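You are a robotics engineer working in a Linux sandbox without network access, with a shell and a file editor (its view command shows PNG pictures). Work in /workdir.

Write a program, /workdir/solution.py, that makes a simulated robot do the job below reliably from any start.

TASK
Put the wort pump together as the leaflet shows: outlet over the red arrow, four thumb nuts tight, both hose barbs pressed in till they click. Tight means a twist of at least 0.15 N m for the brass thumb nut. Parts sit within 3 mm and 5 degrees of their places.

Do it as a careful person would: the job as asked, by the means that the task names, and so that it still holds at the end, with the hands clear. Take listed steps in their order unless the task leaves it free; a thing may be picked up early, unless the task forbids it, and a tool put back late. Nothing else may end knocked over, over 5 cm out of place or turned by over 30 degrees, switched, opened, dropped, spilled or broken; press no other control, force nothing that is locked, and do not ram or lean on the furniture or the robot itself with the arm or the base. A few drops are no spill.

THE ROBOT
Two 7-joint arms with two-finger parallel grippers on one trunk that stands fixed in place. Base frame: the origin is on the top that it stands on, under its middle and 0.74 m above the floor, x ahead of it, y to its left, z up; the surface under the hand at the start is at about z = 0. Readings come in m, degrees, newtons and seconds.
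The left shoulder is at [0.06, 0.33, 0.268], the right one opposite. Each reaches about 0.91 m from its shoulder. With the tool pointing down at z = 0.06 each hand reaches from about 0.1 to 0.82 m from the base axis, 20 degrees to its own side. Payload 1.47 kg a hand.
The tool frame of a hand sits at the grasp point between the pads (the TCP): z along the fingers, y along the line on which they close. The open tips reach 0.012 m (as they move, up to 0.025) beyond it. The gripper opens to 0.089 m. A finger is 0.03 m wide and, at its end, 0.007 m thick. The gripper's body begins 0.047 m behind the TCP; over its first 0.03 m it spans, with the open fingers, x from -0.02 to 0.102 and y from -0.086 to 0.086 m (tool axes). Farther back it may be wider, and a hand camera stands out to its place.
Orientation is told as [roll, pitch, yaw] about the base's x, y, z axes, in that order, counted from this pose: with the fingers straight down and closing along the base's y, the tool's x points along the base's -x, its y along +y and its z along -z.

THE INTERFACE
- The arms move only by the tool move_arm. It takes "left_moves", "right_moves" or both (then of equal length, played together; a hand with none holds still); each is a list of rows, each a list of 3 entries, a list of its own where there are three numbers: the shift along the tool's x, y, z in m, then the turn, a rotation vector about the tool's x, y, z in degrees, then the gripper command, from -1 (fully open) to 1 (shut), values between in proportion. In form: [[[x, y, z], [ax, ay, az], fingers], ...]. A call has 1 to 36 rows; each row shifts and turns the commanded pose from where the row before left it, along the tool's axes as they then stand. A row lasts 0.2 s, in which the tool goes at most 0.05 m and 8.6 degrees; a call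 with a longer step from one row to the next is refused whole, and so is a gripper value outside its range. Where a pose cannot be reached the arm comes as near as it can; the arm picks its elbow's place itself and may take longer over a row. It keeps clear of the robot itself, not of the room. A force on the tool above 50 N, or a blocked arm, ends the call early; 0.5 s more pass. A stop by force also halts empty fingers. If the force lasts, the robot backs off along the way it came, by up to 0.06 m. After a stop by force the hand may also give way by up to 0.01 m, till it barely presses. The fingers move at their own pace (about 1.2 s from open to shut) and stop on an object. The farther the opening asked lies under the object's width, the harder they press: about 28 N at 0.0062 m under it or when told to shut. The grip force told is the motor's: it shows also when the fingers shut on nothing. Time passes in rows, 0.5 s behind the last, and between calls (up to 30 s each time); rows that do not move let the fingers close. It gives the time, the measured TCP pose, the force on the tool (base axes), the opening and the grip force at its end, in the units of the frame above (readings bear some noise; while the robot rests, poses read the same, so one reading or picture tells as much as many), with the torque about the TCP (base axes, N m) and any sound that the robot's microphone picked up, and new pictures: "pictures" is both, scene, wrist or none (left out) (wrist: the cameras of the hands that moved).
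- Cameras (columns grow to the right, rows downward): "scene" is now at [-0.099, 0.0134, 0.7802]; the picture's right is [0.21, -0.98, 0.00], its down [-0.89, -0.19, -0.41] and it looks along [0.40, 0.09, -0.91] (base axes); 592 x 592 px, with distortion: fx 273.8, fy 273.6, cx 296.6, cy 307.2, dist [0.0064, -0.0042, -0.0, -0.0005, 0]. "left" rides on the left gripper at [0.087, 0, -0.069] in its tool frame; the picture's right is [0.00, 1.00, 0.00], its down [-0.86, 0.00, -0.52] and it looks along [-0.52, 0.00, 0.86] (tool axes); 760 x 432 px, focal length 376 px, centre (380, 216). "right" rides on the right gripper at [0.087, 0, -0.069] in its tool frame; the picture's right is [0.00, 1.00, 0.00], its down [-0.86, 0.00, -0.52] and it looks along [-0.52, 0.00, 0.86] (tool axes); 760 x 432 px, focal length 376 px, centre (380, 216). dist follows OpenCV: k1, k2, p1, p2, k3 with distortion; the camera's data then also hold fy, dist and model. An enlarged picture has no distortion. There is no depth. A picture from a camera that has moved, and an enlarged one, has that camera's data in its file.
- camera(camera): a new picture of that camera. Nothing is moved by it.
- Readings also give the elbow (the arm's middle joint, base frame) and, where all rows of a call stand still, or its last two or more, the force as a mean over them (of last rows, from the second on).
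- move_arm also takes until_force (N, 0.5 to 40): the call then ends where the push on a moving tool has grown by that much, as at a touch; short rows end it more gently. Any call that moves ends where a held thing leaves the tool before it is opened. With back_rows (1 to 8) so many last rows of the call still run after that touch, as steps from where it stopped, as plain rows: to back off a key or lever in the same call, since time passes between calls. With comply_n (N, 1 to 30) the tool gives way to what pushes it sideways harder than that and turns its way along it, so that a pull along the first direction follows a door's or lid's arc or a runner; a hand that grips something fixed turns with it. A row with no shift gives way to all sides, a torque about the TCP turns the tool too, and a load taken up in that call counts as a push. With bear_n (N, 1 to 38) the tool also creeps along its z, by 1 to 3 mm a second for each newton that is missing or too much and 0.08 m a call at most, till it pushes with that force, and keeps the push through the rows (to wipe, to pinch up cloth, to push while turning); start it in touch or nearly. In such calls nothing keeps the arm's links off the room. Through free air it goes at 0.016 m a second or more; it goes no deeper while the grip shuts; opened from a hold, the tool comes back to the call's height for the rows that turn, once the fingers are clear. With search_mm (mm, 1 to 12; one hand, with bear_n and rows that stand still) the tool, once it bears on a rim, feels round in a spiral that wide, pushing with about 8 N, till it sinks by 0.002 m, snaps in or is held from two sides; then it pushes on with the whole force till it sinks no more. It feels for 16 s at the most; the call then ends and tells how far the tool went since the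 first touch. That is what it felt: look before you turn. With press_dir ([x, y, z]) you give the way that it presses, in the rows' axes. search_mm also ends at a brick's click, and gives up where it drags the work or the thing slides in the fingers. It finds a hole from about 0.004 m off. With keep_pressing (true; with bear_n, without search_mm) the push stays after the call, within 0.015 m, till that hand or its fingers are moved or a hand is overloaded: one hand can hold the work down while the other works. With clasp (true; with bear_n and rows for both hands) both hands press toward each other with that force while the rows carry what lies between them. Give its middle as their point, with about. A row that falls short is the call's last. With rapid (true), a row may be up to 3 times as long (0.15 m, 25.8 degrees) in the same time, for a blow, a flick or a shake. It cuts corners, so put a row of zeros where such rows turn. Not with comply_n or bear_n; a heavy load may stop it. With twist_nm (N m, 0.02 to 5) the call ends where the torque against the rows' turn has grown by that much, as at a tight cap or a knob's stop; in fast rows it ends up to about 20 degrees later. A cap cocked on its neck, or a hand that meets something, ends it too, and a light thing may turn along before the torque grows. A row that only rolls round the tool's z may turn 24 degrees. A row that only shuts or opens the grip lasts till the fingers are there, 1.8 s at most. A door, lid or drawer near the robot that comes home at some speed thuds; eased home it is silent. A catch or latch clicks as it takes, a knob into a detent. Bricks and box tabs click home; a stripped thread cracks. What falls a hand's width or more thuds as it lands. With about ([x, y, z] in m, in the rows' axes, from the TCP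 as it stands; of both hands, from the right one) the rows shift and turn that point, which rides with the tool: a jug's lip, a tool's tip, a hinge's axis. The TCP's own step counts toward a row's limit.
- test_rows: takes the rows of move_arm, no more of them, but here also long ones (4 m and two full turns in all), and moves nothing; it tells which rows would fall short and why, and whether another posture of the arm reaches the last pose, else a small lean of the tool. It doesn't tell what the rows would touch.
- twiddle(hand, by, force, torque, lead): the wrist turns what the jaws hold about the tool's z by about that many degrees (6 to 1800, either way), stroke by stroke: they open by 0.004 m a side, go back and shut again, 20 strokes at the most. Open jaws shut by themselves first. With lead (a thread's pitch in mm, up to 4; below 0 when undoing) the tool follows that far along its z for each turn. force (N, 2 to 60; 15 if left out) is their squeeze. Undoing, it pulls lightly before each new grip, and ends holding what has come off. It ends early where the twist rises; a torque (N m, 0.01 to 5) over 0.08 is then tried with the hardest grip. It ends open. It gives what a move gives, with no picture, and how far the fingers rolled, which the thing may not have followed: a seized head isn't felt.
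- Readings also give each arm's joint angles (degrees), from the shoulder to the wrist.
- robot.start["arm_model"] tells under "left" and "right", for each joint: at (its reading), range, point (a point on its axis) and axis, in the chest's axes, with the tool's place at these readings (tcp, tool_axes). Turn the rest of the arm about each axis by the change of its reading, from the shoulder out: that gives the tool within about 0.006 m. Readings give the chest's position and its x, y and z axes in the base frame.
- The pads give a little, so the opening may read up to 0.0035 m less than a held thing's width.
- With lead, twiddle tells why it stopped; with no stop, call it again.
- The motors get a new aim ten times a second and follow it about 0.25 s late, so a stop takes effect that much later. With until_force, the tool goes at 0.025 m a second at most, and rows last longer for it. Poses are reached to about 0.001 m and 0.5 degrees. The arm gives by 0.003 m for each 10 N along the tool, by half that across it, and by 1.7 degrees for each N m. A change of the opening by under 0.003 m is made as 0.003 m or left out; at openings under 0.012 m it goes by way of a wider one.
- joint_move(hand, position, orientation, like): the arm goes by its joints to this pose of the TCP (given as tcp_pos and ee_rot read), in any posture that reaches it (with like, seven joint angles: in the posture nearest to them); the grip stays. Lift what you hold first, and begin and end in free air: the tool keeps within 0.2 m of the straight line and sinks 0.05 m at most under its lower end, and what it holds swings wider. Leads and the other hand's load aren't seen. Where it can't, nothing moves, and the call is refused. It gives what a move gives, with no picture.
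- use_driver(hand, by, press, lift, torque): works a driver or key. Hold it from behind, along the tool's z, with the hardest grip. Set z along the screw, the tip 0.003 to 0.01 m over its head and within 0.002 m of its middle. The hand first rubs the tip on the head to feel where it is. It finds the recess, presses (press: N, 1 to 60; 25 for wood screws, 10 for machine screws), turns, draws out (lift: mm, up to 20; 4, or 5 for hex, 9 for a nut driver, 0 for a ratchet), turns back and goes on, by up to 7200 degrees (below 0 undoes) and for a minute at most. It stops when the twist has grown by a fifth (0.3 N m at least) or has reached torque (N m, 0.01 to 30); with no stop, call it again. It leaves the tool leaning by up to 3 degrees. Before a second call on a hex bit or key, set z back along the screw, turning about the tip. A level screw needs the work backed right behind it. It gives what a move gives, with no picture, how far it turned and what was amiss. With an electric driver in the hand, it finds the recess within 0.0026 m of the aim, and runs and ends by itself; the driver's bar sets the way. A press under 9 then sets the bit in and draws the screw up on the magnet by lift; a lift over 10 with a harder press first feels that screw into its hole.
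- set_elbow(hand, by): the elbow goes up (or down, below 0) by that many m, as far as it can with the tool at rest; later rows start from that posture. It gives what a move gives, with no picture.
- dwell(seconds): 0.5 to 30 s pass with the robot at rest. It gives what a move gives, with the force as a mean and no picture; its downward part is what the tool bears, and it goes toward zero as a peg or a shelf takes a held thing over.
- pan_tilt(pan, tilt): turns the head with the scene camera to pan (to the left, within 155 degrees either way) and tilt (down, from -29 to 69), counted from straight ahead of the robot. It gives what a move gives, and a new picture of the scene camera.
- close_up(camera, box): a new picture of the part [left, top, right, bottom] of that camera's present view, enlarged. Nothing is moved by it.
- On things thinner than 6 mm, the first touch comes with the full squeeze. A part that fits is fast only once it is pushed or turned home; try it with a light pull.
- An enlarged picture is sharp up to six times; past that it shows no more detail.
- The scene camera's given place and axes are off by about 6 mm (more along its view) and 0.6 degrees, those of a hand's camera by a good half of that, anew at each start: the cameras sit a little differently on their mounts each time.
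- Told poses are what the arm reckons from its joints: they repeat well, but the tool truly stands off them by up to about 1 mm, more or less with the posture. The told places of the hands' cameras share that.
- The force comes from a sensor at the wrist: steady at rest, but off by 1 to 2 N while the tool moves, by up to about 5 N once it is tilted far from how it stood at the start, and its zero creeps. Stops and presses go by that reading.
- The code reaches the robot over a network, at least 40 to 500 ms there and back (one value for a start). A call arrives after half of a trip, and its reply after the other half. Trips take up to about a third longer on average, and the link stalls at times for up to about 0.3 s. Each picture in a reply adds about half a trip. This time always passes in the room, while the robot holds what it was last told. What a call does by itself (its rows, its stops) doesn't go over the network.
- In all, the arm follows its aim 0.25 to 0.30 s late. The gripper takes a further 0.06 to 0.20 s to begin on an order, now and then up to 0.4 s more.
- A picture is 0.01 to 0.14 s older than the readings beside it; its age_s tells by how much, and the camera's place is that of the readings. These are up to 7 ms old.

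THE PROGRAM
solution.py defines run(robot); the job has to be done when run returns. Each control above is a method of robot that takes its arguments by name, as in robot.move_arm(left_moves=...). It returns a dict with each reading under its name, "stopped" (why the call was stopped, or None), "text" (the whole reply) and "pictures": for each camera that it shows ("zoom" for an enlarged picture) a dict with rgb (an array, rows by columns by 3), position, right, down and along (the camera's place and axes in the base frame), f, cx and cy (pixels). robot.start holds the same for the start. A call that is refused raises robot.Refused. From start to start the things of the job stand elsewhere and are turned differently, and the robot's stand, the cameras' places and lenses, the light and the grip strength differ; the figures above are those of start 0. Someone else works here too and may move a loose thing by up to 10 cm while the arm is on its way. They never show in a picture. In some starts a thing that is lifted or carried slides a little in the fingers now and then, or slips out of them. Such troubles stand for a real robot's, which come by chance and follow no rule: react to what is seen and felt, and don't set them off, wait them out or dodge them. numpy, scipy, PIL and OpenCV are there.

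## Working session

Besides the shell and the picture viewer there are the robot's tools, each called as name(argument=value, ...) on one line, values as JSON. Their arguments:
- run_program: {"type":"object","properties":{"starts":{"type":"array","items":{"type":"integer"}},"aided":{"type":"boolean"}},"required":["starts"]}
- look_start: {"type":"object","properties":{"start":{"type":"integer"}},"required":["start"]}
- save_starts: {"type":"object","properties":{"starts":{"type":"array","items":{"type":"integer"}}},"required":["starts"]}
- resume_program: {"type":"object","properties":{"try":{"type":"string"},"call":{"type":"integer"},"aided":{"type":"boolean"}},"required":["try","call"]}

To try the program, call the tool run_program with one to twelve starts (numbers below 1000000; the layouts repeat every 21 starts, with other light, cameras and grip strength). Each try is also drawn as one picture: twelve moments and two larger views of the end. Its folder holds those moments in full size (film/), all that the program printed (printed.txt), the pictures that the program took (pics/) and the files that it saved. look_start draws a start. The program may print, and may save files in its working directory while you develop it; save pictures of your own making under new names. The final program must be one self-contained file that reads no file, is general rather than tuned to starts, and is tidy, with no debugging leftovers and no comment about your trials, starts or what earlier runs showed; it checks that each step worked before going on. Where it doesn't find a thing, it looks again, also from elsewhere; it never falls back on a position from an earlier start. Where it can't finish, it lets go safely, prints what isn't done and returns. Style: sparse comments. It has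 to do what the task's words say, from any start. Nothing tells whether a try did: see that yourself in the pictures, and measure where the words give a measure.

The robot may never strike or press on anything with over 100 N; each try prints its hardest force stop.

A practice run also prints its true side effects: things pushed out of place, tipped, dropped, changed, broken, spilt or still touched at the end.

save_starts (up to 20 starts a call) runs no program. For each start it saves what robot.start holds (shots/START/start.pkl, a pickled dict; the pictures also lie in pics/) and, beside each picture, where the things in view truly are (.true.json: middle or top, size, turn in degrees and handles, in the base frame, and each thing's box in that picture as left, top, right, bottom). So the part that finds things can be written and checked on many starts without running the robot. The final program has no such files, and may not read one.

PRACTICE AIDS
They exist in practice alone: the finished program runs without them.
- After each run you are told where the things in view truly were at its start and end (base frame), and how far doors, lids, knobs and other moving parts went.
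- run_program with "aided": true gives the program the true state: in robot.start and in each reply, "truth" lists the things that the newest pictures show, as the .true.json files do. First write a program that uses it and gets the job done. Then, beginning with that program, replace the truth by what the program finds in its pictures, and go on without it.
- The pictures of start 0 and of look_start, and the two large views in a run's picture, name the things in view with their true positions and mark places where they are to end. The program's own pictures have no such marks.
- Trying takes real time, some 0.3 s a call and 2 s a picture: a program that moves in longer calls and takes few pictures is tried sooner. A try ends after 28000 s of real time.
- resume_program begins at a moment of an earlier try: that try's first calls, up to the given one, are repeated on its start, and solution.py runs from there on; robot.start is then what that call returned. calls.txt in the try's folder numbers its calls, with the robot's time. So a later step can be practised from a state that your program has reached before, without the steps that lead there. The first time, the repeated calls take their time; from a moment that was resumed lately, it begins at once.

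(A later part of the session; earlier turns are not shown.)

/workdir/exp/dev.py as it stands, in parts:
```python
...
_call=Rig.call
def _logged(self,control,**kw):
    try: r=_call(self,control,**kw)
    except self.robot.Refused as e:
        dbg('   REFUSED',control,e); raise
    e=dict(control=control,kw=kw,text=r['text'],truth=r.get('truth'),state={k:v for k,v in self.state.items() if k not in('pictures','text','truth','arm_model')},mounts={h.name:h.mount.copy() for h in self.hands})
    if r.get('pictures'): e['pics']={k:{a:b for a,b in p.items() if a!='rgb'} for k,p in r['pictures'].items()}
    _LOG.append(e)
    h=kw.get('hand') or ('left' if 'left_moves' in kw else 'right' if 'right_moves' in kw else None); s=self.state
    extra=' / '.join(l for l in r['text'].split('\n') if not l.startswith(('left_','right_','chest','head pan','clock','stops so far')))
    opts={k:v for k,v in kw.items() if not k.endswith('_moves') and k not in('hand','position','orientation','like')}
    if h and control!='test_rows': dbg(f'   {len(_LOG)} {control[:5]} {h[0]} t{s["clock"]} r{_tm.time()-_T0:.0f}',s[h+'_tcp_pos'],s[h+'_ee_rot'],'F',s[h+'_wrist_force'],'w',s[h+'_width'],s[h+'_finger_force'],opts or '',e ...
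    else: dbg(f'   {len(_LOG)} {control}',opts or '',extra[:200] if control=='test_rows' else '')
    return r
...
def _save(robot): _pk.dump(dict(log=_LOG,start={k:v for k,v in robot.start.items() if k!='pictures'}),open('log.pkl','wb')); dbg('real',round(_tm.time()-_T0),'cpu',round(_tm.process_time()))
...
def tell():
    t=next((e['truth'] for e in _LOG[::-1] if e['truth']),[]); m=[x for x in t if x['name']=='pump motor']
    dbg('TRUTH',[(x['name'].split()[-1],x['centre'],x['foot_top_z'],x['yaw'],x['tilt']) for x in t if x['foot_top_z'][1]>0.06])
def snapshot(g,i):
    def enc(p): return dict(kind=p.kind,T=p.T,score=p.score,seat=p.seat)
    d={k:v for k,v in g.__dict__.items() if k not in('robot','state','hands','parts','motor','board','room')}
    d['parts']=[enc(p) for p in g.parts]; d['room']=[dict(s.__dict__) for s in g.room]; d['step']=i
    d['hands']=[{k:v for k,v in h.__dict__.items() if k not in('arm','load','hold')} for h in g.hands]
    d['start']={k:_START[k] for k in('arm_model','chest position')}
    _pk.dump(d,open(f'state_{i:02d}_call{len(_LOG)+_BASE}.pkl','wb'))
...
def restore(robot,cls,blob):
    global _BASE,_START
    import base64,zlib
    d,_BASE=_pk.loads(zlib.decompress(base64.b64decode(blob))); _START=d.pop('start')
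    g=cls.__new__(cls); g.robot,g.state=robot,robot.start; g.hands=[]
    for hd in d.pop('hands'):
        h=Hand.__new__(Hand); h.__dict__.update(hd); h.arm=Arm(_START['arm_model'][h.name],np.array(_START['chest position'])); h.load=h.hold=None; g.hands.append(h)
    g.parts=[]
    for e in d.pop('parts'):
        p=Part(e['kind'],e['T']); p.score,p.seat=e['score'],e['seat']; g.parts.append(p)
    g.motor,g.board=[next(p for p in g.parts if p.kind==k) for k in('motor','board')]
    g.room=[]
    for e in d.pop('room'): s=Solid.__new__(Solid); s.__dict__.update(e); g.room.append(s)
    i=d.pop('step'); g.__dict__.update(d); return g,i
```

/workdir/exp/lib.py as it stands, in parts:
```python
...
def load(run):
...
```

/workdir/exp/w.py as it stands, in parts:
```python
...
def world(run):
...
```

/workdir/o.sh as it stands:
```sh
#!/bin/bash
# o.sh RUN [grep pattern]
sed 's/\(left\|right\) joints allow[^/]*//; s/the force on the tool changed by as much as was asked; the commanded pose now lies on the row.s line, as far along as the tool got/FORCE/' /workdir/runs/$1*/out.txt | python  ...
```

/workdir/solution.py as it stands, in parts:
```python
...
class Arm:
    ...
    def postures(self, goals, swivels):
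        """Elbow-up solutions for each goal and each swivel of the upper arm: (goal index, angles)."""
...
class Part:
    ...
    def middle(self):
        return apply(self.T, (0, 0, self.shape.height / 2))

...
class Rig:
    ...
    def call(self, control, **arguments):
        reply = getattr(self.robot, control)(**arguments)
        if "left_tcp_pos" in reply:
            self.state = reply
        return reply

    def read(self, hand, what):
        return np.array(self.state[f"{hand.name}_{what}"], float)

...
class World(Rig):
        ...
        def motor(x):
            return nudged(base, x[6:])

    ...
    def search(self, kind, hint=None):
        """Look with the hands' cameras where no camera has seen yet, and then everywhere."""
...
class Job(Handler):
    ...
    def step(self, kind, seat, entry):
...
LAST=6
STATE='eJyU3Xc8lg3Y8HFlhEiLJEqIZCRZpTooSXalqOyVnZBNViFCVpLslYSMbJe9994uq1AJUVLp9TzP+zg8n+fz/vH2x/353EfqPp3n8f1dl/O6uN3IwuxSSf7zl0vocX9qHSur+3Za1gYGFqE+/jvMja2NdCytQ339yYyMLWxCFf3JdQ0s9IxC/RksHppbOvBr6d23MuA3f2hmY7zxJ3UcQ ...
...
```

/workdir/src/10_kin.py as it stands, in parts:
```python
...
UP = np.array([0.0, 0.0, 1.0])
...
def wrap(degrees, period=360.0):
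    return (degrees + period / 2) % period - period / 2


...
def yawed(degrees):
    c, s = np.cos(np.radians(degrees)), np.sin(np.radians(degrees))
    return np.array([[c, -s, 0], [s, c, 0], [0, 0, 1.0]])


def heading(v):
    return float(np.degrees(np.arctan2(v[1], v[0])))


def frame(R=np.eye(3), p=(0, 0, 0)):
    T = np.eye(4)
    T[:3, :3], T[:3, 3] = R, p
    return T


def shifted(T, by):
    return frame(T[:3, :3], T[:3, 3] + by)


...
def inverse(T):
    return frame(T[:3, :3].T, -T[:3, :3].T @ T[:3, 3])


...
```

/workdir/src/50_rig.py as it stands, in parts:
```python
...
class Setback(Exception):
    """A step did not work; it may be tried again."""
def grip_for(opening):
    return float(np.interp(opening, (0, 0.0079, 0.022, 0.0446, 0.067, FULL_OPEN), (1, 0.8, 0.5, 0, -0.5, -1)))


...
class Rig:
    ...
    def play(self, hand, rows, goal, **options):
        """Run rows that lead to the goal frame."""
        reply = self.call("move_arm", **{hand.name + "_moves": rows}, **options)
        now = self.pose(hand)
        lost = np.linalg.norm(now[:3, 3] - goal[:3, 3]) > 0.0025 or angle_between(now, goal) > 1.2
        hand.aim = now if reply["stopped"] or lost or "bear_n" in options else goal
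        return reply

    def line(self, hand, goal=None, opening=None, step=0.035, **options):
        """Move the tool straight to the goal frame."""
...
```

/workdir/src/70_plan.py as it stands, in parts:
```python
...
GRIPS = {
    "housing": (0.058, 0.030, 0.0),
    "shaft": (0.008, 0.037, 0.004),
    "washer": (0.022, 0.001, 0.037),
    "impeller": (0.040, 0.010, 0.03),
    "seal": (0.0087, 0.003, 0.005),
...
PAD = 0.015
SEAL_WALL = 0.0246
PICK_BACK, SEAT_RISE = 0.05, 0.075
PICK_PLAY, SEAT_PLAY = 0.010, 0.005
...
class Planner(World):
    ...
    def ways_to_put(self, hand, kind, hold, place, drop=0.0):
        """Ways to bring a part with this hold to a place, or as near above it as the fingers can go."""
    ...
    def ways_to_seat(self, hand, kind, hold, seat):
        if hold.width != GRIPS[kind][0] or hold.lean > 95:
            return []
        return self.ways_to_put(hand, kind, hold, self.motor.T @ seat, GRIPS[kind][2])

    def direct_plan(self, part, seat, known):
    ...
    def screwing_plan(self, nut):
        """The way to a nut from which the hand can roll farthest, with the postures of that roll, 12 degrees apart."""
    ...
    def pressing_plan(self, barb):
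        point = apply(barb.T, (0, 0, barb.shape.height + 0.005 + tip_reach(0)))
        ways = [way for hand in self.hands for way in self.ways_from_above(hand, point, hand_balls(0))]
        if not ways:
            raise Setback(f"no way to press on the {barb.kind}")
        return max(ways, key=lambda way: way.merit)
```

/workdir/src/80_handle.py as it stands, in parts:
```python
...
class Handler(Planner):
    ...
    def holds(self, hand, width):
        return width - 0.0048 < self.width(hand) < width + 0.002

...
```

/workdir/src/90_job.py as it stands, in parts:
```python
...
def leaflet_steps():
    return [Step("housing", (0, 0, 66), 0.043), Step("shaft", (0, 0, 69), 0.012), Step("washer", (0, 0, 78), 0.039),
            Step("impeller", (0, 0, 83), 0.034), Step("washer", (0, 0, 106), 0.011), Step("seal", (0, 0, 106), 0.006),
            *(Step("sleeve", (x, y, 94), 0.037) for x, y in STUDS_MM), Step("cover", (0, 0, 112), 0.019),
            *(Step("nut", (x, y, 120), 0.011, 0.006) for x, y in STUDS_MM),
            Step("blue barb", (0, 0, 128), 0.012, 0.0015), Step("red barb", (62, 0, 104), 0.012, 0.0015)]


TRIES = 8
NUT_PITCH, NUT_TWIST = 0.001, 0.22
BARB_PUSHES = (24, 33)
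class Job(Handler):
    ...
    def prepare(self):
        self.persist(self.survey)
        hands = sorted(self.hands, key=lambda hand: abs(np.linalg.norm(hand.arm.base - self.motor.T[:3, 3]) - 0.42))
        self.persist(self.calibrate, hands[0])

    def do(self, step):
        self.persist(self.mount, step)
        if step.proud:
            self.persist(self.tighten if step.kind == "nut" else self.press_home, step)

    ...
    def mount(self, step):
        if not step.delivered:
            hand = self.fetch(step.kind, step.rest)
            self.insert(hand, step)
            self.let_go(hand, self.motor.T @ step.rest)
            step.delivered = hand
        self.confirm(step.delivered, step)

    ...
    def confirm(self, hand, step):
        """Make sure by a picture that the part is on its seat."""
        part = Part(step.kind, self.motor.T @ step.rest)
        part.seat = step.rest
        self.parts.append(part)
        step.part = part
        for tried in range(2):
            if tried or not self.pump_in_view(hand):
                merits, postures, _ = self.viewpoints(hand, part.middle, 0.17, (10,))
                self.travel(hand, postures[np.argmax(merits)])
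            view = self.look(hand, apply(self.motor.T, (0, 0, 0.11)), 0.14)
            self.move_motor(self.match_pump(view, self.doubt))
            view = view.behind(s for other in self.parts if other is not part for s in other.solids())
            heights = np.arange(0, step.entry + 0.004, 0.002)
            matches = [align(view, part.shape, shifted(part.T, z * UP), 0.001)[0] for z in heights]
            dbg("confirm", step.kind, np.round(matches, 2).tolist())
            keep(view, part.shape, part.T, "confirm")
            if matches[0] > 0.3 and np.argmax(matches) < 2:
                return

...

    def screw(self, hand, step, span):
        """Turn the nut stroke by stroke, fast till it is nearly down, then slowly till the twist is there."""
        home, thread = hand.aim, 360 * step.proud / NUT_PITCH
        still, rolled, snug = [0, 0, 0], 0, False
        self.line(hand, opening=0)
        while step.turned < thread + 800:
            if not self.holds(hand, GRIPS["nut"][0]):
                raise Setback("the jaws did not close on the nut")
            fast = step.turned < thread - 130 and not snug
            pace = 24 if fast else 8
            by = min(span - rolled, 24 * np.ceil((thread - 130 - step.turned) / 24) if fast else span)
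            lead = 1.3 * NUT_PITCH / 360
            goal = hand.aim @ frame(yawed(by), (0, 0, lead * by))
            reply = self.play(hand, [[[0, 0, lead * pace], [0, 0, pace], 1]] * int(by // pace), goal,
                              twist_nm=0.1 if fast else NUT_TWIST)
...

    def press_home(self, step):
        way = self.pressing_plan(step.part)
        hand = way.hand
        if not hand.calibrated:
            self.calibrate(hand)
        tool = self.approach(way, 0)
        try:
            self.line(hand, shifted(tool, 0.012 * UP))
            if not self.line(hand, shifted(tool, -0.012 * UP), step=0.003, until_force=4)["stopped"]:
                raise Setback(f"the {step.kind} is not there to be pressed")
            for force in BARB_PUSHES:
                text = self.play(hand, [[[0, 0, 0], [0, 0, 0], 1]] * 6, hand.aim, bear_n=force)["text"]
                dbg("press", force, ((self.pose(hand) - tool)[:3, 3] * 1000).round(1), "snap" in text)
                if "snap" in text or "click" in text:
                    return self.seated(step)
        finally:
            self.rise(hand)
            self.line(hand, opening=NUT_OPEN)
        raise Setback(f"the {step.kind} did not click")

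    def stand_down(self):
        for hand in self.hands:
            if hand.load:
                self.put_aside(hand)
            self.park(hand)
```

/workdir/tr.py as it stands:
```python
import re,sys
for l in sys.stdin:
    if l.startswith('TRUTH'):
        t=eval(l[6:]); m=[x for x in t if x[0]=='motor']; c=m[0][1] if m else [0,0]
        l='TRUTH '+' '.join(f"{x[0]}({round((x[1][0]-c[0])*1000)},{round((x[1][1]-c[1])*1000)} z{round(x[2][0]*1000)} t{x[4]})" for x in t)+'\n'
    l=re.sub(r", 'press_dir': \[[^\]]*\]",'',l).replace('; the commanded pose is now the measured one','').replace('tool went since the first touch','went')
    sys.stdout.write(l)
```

```bash
cd /workdir && python - <<'E'
def sub(f,a,b,n=1):
    s=open(f).read(); assert s.count(a)>=1,(f,a); open(f,'w').write(s.replace(a,b,n))
sub('src/70_plan.py','''        return self.ways_to_put(hand, kind, hold, self.motor.T @ seat, GRIPS[kind][2])
''','''        drop = min(GRIPS[kind][2], SHAFT_TIP - 0.002 - seat[2, 3] if kind == "washer" else 1)
        return self.ways_to_put(hand, kind, hold, self.motor.T @ seat, drop)
''')
sub('src/70_plan.py','SEAL_WALL = 0.0246\n','SEAL_WALL, SHAFT_TIP = 0.0246, 0.117\n')
sub('src/90_job.py','''        part = Part(step.kind, self.motor.T @ step.rest)
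        part.seat = step.rest
        self.parts.append(part)
        step.part = part
''','''        if step.part is None:
            step.part = Part(step.kind, self.motor.T @ step.rest)
            step.part.seat = step.rest
            self.parts.append(step.part)
        part = step.part
''')
sub('exp/dev.py',"'motor','board','room')}","'motor','board','room','steps')}")
sub('exp/dev.py',"i=d.pop('step'); g.__dict__.update(d)","g.steps=leaflet_steps(); g.variety,g.random,g.stale,g.doubt=0,np.random.default_rng(0),False,0.012\n    i=d.pop('step'); g.__dict__.update(d)")
E
cat > exp/e7.py <<'E'
SHORT=False
_seated=Job.seated
Job.seated=lambda self,step: None if SHORT else _seated(self,step)
def run(robot):
    global _START,SHORT
    i=-1
    try:
        if STATE: g,first=restore(robot,Job,STATE)
        else:
            _START=robot.start; g=Job(robot); g.prepare(); first=0
            dbg([(p.kind,p.middle.round(3).tolist(),round(p.score,2)) for p in g.parts])
        for i,s in list(enumerate(g.steps))[first:LAST]:
            SHORT=i in SHORTS
            snapshot(g,i); dbg('=== step',i,s.kind,'real',round(_tm.time()-_T0)); g.do(s); tell()
        snapshot(g,LAST); g.stand_down()
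    except Exception: dbg(_tb.format_exc()); print('ERR at',i)
    try: dbg('mounts',[(h.mount[:3,3]*1000).round(2) for h in g.hands])
    except Exception: pass
    _save(robot)
E
cat > build.py <<'E'
"""python build.py EXP LAST SHORTS [state.pkl] -> development solution.py"""
import sys,glob,pickle,zlib,base64,re
src=''.join(open(f).read() for f in sorted(glob.glob('/workdir/src/[1-9]*.py')))
src=src.split('\ndef run(robot):')[0]
state=None
if len(sys.argv)>4:
    f=sys.argv[4]; call=int(re.search(r'call(\d+)',f).group(1)); state=base64.b64encode(zlib.compress(pickle.dumps((pickle.load(open(f,'rb')),call)))).decode(); print('resume at call',call)
out=src+open('/workdir/exp/dev.py').read()+f'\nLAST={sys.argv[2]}\nSHORTS={sys.argv[3]}\nSTATE={state!r}\n'+open(f'/workdir/exp/{sys.argv[1]}.py').read()
compile(out,'solution.py','exec'); open('/workdir/solution.py','w').write(out)
E
cat > exp/t7.py <<'E'
exec(open('/workdir/exp/lib.py').read())
dbg=lambda *a:None; keep=dbg
exec(open('/workdir/exp/w.py').read().split("exec(open('/workdir/exp/lib.py').read())")[1].split('S=lambda')[0])
for run in sys.argv[1:]:
    g=world(run); print(run,'motor',g.motor.T[:2,3].round(2)); g.parts=[g.motor,g.board]
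    for s in leaflet_steps():
        p=Part(s.kind,g.motor.T@s.rest); p.seat=s.rest; g.parts.append(p); t=time.time()
        if s.kind=='nut':
            w,span=g.screwing_plan(p); print('  ',w.hand.name,span,round(w.merit,2),w.postures[1].round(),w.postures[-1].round(),round(time.time()-t,1))
        if 'barb' in s.kind:
            w=g.pressing_plan(p); print('  ',w.hand.name,round(w.merit,2))
        s.proud=0; p.seat=s.rest; p.T=g.motor.T@p.seat
E
python exp/t7.py 007_start0 007_start6 007_start4 2>&1 | cut -c1-170; python build.py e7 17 '[12,13,14]' runs/016_start2/state_11_call295.pkl
```

```text
007_start0 motor [0.25 0.16]
   left 264 0.61 [ 32. -43.  -0. 165.   0.  57.  62.] [  86.  -65.  -50.  162.  -46.   77. -163.] 0.5
   right 264 0.74 [  69.    6.   -0.  123.   -0.   51. -141.] [ 83.   6. -14. 123.   2.  51. 122.] 0.6
   right 264 0.73 [  64.   15.   -0.  112.   -0.   54. -146.] [ 92.  17. -31. 111.  10.  55. 110.] 0.6
   left 264 0.55 [ 46. -54.  -0. 171.   0.  64.  61.] [ 102.  -80.  -49.  166.  -48.   89. -158.] 0.6
   left 0.76
   left 0.77
007_start6 motor [0.22 0.16]
   right 192 0.66 [ 74.  20.  -0. 103.   0.  56. -31.] [ 98.  23. -28. 103.  12.  57. 153.] 0.5
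   right 264 0.74 [  70.    5.   -0.  125.   -0.   51. -110.] [ 80.   5. -10. 125.   1.  51. 153.] 0.5
   right 264 0.73 [ 67.  16.  -0. 110.  -0.  54. -98.] [ 97.  18. -33. 110.  12.  55. 158.] 0.6
   right 168 0.7 [ 77.  10.  -0. 118.  -0.  52. -13.] [ 90.  10. -13. 118.   3.  52. 153.] 0.6
   left 0.76
   right 0.75
007_start4 motor [0.21 0.21]
   right 144 0.56 [ 79.  20.  -0. 104.  -0.  56.   4.] [ 97.  21. -20. 104.   8.  56. 143.] 0.5
   right 264 0.73 [ 70.  25.  -0.  97.  -0.  58. -95.] [105.  32. -43.  96.  24.  62. 154.] 0.5
   right 168 0.7 [ 76.  31.  -0.  88.  -0.  62. -14.] [ 98.  34. -29.  87.  17.  64. 143.] 0.5
   right 264 0.73 [  73.   14.   -0.  113.   -0.   54. -107.] [100.  15. -29. 113.   9.  54. 150.] 0.6
   right 0.75
   left 0.6
resume at call 295
```

```bash
cd /workdir && python - <<'E'
def sub(f,a,b,n=1):
    s=open(f).read(); assert s.count(a)>=1,(f,a); open(f,'w').write(s.replace(a,b,n))
sub('src/90_job.py','''        still, rolled, snug = [0, 0, 0], 0, False
''','''        still, rolled, snug = [0, 0, 0], 0, False
        while span > 48 and not self.can_roll(hand, span):
            span -= 48
''')
sub('src/90_job.py','''    def screw(self, hand, step, span):''','''    def can_roll(self, hand, by):
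        rows = [[[0, 0, 0], [0, 0, 24], grip_for(hand.opening)]] * int(by // 24)
        return "fall short" not in self.call("test_rows", **{hand.name + "_moves": rows})["text"]

    def screw(self, hand, step, span):''')
E
python build.py e7 17 '[12,13,14]' runs/016_start2/state_11_call295.pkl
```

```text
resume at call 295
```

resume_program(try="016_start2", call=295, aided=true)

```text
start 2: the program ran to its end; ended at 848 s after 227 calls; force stops 0; side effects: none; picture: runs/021_start2/film.png
truly, at the start (base frame, m): pump motor middle [0.332, 0.225, 0.065], turned -108.0 degrees; pump housing middle [0.356, 0.408, 0.025], turned -104.0 degrees; ceramic shaft middle [0.436, -0.088, 0.028], turned -103.0 degrees; thrust washer middle [0.382, -0.075, 0.039], turned -103.0 degrees; impeller middle [0.17, 0.086, 0.012], turned -36.0 degrees; thrust washer middle [0.329, -0.063, 0.039], turned -103.0 degrees; housing seal middle [0.377, 0.039, 0.039], turned -103.0 degrees; pump cover middle [0.349, 0.664, 0.014], turned 151.0 degrees; stud sleeve middle [0.218, 0.173, 0.009], turned 11.0 degrees; stud sleeve middle [0.382, 0.542, 0.009], turned -33.0 degrees; brass thumb nut middle [0.61, -0.112, 0.008], turned 102.0 degrees; brass thumb nut middle [0.474, 0.163, 0.008], turned 42.0 degrees; brass thumb nut middle [0.312, -0.163, 0.008], turned -137.0 degrees; brass thumb nut middle [0.407, -0.156, 0.008], turned -57.0 degrees; blue hose barb middle [0.486, 0.275, 0.011], turned 162.0 degrees; red hose barb middle [0.448, -0.22, 0.011], turned -122.0 degrees
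truly, at the end (base frame, m): pump motor middle [0.332, 0.225, 0.065], turned -108.0 degrees; pump housing middle [0.328, 0.211, 0.091], turned -108.0 degrees; pump cover middle [0.332, 0.224, 0.126], turned 72.0 degrees; stud sleeve middle [0.289, 0.203, 0.103], turned 91.0 degrees; stud sleeve middle [0.354, 0.182, 0.103], turned 1.0 degrees; brass thumb nut middle [0.289, 0.203, 0.133], turned -151.0 degrees; brass thumb nut middle [0.354, 0.182, 0.128], turned 31.0 degrees; brass thumb nut middle [0.375, 0.247, 0.133], turned -43.0 degrees; brass thumb nut middle [0.31, 0.268, 0.133], turned 6.0 degrees; blue hose barb middle [0.332, 0.224, 0.151], turned -32.0 degrees; red hose barb middle [0.314, 0.166, 0.127], turned -92.0 degrees
```

```bash
cd /workdir; ./o.sh 021 '^[^ ]|  File' 200 | grep -v TRUTH | head -150
```

```text
=== step 11 nut real 1
plan nut [0.484 0.17  0.008] left lean 0 merit 1.63 False
measure nut 0.73 0.58 [0.4747 0.1637 0.    ] 0.0
in hand nut 0.78 0.82 shift [ 1.8  0.3 -2.4] [ 0.   0.2 -0.3] turn [0. 0. 0.] [-0.  -1.8  0. ]
pump 0.61 0.73 [-0.2  1.  -0.4] 0.25
lowered nut [0.2 0.2 1. ] drop 0.0 True
pump 0.7 0.64 [-0.  -0.2 -0.1] 0.19
confirm nut [0.75, 0.79, 0.76, 0.46, 0.26, 0.24, 0.26, 0.27]
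screw right 264 0.7 [ 60.  27.   0.  93.  -0.  60. -90.] [ 95.  35. -44.  92.  26.  64. 158.]
pump 0.62 0.6 [-0.5  0.   1. ] 0.86
stroke 264 True [-0.8 -1.1  2.5] [0.   0.02 0.01] None
stroke 528 True [ 0.  -3.   3.1] [-0.01 -0.01  0.  ] None
stroke 792 True [-0.6 -3.1  3. ] [ 0.03 -0.01 -0.01] None
stroke 1056 True [-1.1 -0.7  2.7] [-0.02  0.    0.  ] None
stroke 1320 True [-0.6 -0.7  0.4] [ 0.04  0.   -0.05] None
stroke 1584 True [-1.  -1.   2.6] [ 0.01 -0.04  0.01] None
stroke 1848 True [-0.6 -0.4  0.5] [ 0.01 -0.01 -0.03] None
stroke 2040 True [ 0.1 -0.7  1. ] [ 0.03  0.01 -0.05] None
stroke 2112 False [-0.1 -1.2  0.5] [ 0.07  0.   -0.03] None
stroke 2196 False [ 0.1 -0.2  0.5] [ 0.05  0.01 -0.11] stopped in row 12 (right hand): the torque grew by the amount asked
=== step 12 nut real 340
plan nut [ 0.407 -0.156  0.008] right lean 0 merit 1.62 False
measure nut 0.74 0.56 [ 0.4073 -0.1556  0.    ] 0.0
in hand nut 0.78 0.79 shift [ 2.3 -0.1 -3. ] [ 0.  -0.1 -0.4] turn [0. 0. 0.] [-0.  -3.1  0. ]
pump 0.35 0.74 [ 1.2 -0.3 -0.3] 0.52
lowered nut [-0.4  0.9  0.4] drop 0.0 False
pump 0.57 0.61 [0.3 0.1 0.8] 0.43
confirm nut [0.77, 0.78, 0.81, 0.61, 0.34, 0.26, 0.27, 0.26]
pump 0.7 0.55 [-1.1  0.5 -0.6] 0.34
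confirm nut [0.76, 0.8, 0.79, 0.69, 0.45, 0.32, 0.29, 0.25]
screw left 264 0.66 [ 14. -39.   0. 163.  -0.  56.  74.] [  68.  -60.  -51.  160.  -44.   73. -152.]
pump 0.68 0.61 [ 0.7 -0.6  0.4] 0.74
stroke 264 True [-1.  -0.7  0.4] [ 0.04  0.02 -0.02] None
=== step 13 nut real 439
plan nut [ 0.611 -0.114  0.008] right lean 0 merit 1.58 False
measure nut 0.79 0.57 [ 0.6099 -0.1121  0.    ] 0.0
in hand nut 0.76 0.78 shift [ 1.9 -0.3 -2.5] [ 0.  -0.2 -0.3] turn [0. 0. 0.] [-0.1 -2.4  0. ]
pump 0.73 0.65 [0.2 0.5 0. ] 0.73
lowered nut [-0.6  0.7 -0.2] drop 0.0 True
pump 0.79 0.63 [-0.5 -0.2  0.1] 0.15
confirm nut [0.8, 0.79, 0.77, 0.53, 0.3, 0.26, 0.26, 0.26]
screw right 264 0.64 [ 67.  25.   0.  96.  -0.  59. -98.] [102.  32. -43.  96.  24.  62. 150.]
pump 0.78 0.62 [-0.3  0.  -0.7] 0.34
stroke 264 True [-0.9 -1.1  2.8] [ 0.   -0.01  0.01] None
=== step 14 nut real 542
plan nut [ 0.311 -0.163  0.008] left lean 0 merit 1.58 False
measure nut 0.83 0.64 [ 0.3118 -0.1622  0.    ] 0.0
in hand nut 0.75 0.81 shift [ 1.7  0.1 -2.4] [ 0.   0.  -0.3] turn [0. 0. 0.] [-0.1 -2.8 -0. ]
pump 0.62 0.58 [-0.6  0.2 -0. ] 0.55
lowered nut [ 0.8 -0.2  0.3] drop 0.0 True
pump 0.71 0.55 [0.  0.1 0.8] 0.13
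confirm nut [0.78, 0.78, 0.72, 0.42, 0.21, 0.23, 0.22, 0.22]
screw right 264 0.64 [ 61.  42.   0.  70.  -0.  69. -89.] [ 88.  50. -45.  68.  34.  75. 159.]
pump 0.84 0.61 [ 1.8 -1.  -0.6] 0.63
stroke 264 True [-0.3 -0.4  0.7] [ 0.06  0.02 -0.04] None
=== step 15 blue barb real 632
plan blue barb [0.487 0.276 0.011] right lean 60 merit 1.16 False
measure blue barb 0.69 0.89 [0.5076 0.2686 0.011 ] 162.1
in hand blue barb 0.91 0.9 shift [ 0.7 -0.2  0. ] [ 0.3 -0.1  0.2] turn [0. 0. 0.] [-0.1  0.   0. ]
pump 0.51 0.66 [ 0.3  0.5 -0.3] 0.37
lowered blue barb [-0.2 -0.3  8.7] drop 0.0 True
lowered blue barb [ 0.2 -1.4 -0.2] drop 0.0 True
pump 0.69 0.54 [-0.9  0.5  0.6] 0.45
confirm blue barb [0.52, 0.52, 0.54, 0.46, 0.4, 0.36, 0.31, 0.27]
pump 0.7 0.56 [ 0.1  0.1 -0.1] 0.2
confirm blue barb [0.53, 0.56, 0.56, 0.55, 0.42, 0.37, 0.34, 0.28]
pump 0.75 0.54 [-0.6 -0.1  0.4] 0.41
press 24 [ 0.1  0.9 -7.6] True
=== step 16 red barb real 764
plan red barb [ 0.448 -0.221  0.011] right lean 60 merit 1.18 False
measure red barb 0.68 0.84 [ 0.4597 -0.2008  0.011 ] -121.8
in hand red barb 0.89 0.91 shift [ 0.  -0.4 -1.2] [-0.3 -0.3 -0.4] turn [0. 0. 0.] [0.5 0.3 0. ]
pump 0.53 0.7 [ 1.6 -1.5 -0.5] 0.6
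lowered red barb [-0.1  0.7 -0.2] drop 0.0 False
pump 0.44 0.67 [-1.   0.   0.2] 0.71
confirm red barb [0.48, 0.17, -0.03, 0.05, 0.05, 0.06, 0.1, 0.04]
pump 0.67 0.56 [-0.7  1.9 -1. ] 1.09
press 24 [ 1.4 -0.9 -6. ] True
mounts [array([ 1.82,  2.09, -4.34]), array([1.18, 2.1 , 5.76])]
real 855 cpu 22
```

```bash
cd /workdir && ./o.sh 021 '^   (3[5-9]|4[0-4]) ' 250; python - <<'E'
s=open('/workdir/src/90_job.py').read()
a=s.index('    def can_roll(self'); b=s.index('    def press_home(')
s=s[:a]+'''    def roll(self, hand, by, pace, **options):
        """Turn the held nut, following its thread."""
        count, lead = int(np.ceil(by / pace)), 1.3 * NUT_PITCH / 360
        rows = [[[0, 0, lead * by / count], [0, 0, by / count], 1]] * count
        return self.play(hand, rows, hand.aim @ frame(yawed(by), (0, 0, lead * by)), **options)

    def can_roll(self, hand, by):
        rows = [[[0, 0, 0], [0, 0, 24], grip_for(hand.opening)]] * int(by // 24)
        return "fall short" not in self.call("test_rows", **{hand.name + "_moves": rows})["text"]

    def regrip(self, hand, home, rolled):
        """Open, roll back to the start of the stroke, and shut again."""
        back, count = (inverse(hand.aim) @ home)[:3, 3], int(abs(rolled) // 24.01) + 1
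        still, opened = [0, 0, 0], grip_for(NUT_OPEN)
        rows = [[(yawed(rolled * i / count) @ back / count).tolist(), [0, 0, -rolled / count], opened]
                for i in range(count)]
        self.play(hand, [[still, still, opened], *rows, [still, still, 1]], home)

    def screw(self, hand, step, span):
        """Turn the nut stroke by stroke: fast till it is nearly down, slowly till it is snug, then bit by bit."""
        while span > 48 and not self.can_roll(hand, span):
            span -= 48
        home, thread = hand.aim, 360 * step.proud / NUT_PITCH
        rolled, snug, at_rest = 0.0, False, [self.read(hand, "wrist_torque")[2]]
        self.line(hand, opening=0)
        while step.turned < thread + 800:
            if rolled > span - 6:
                self.regrip(hand, home, rolled)
                rolled = 0.0
                at_rest.append(self.read(hand, "wrist_torque")[2])
            if not self.holds(hand, GRIPS["nut"][0]):
                raise Setback("the jaws did not close on the nut")
            free = thread - 100 - step.turned
            if snug:
                self.roll(hand, 6, 6)
            else:
                by, pace = (min(span - rolled, free), 24) if free > 12 else (span - rolled, 8)
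                snug = bool(self.roll(hand, by, pace, twist_nm=0.12)["stopped"])
            now = wrap(heading((inverse(home) @ hand.aim)[:3, 0]) - span / 2) + span / 2
            step.turned, rolled = step.turned + now - rolled, min(now, span)
            twist = self.read(hand, "wrist_torque")[2] - np.median(at_rest)
            dbg("stroke", round(step.turned), snug, self.read(hand, "wrist_force"), round(twist, 2))
            if SHORT: return
            step.nudges = (step.nudges + 1) * snug
            if twist > NUT_TWIST and step.turned < thread - 500:
                raise Setback("the nut sticks before it is down")
            if twist > NUT_TWIST:
                return
            snug = snug and (step.nudges < 8 or twist > 0.08)
        raise Setback("the nut turns without getting tight")

'''+s[b:]
s=s.replace('step.nudges = (step.nudges + 1) * snug','nudges = (nudges + 1) * snug').replace('step.nudges < 8','nudges < 8').replace('rolled, snug, at_rest = 0.0, False, [','rolled, snug, nudges, at_rest = 0.0, False, 0, [')
s=s.replace('NUT_PITCH, NUT_TWIST = 0.001, 0.22','NUT_PITCH, NUT_TWIST = 0.001, 0.245')
s=s.replace('shifted(part.T, z * UP), 0.001)[0]','shifted(part.T, z * UP), 0)[0]')
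open('/workdir/src/90_job.py','w').write(s)
s=open('/workdir/exp/dev.py').read()
s=s.replace("def _logged(self,control,**kw):\n","CAP=2700\nclass Cap(BaseException): pass\ndef _logged(self,control,**kw):\n    if _tm.time()-_T0>CAP: raise Cap()\n")
open('/workdir/exp/dev.py','w').write(s)
s=open('/workdir/exp/e7.py').read()
s=s.replace("except Exception: dbg(_tb.format_exc())","except (Exception,Cap): dbg(_tb.format_exc())").replace("SHORT=False\n","SHORT=False; TRIES=5\n")
open('/workdir/exp/e7.py','w').write(s)
E
python build.py e7 17 '[11,12,13]'
```

```text
   35 move_ r t516.2 r168 [0.3538, 0.182, 0.1525] [-0.1, -0.2, -30.0] F [0.0, -0.4, 0.5] w 0.0229 28.3  
   36 move_ r t519.1 r184 [0.3538, 0.1819, 0.1519] [-0.1, -0.2, 66.0] F [-0.6, -0.7, 0.4] w 0.0229 27.4 {'twist_nm': 0.1} 
   37 move_ r t523.7 r196 [0.3539, 0.1822, 0.1531] [-0.2, 0.1, -29.9] F [0.1, 0.1, 0.5] w 0.0229 27.9  
   38 move_ r t526.7 r216 [0.3538, 0.182, 0.1524] [-0.1, -0.1, 66.0] F [-1.0, -1.0, 2.6] w 0.0229 27.7 {'twist_nm': 0.1} 
   39 move_ r t531.7 r228 [0.3538, 0.1822, 0.1527] [-0.1, 0.1, -29.8] F [0.1, 0.2, 0.4] w 0.0223 27.9  
   40 move_ r t534.6 r248 [0.3538, 0.1819, 0.1521] [-0.1, -0.2, 66.0] F [-0.6, -0.4, 0.5] w 0.0223 27.8 {'twist_nm': 0.1} 
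   41 move_ r t539.6 r259 [0.3535, 0.1822, 0.153] [0.1, -0.1, -29.8] F [-0.1, -0.5, 0.7] w 0.0223 28.5  
   42 move_ r t542.0 r276 [0.3544, 0.1818, 0.1527] [0.1, -0.1, 138.0] F [0.1, -0.7, 1.0] w 0.0223 28.4 {'twist_nm': 0.1} 
   43 move_ r t544.5 r295 [0.3539, 0.1817, 0.1525] [0.2, 0.0, 65.9] F [-0.1, -1.2, 0.5] w 0.0223 27.6 {'twist_nm': 0.22} 
   44 move_ r t549.5 r308 [0.3536, 0.1824, 0.1536] [0.0, -0.2, -30.1] F [-0.2, -0.3, 1.1] w 0.0229 28.0  
```

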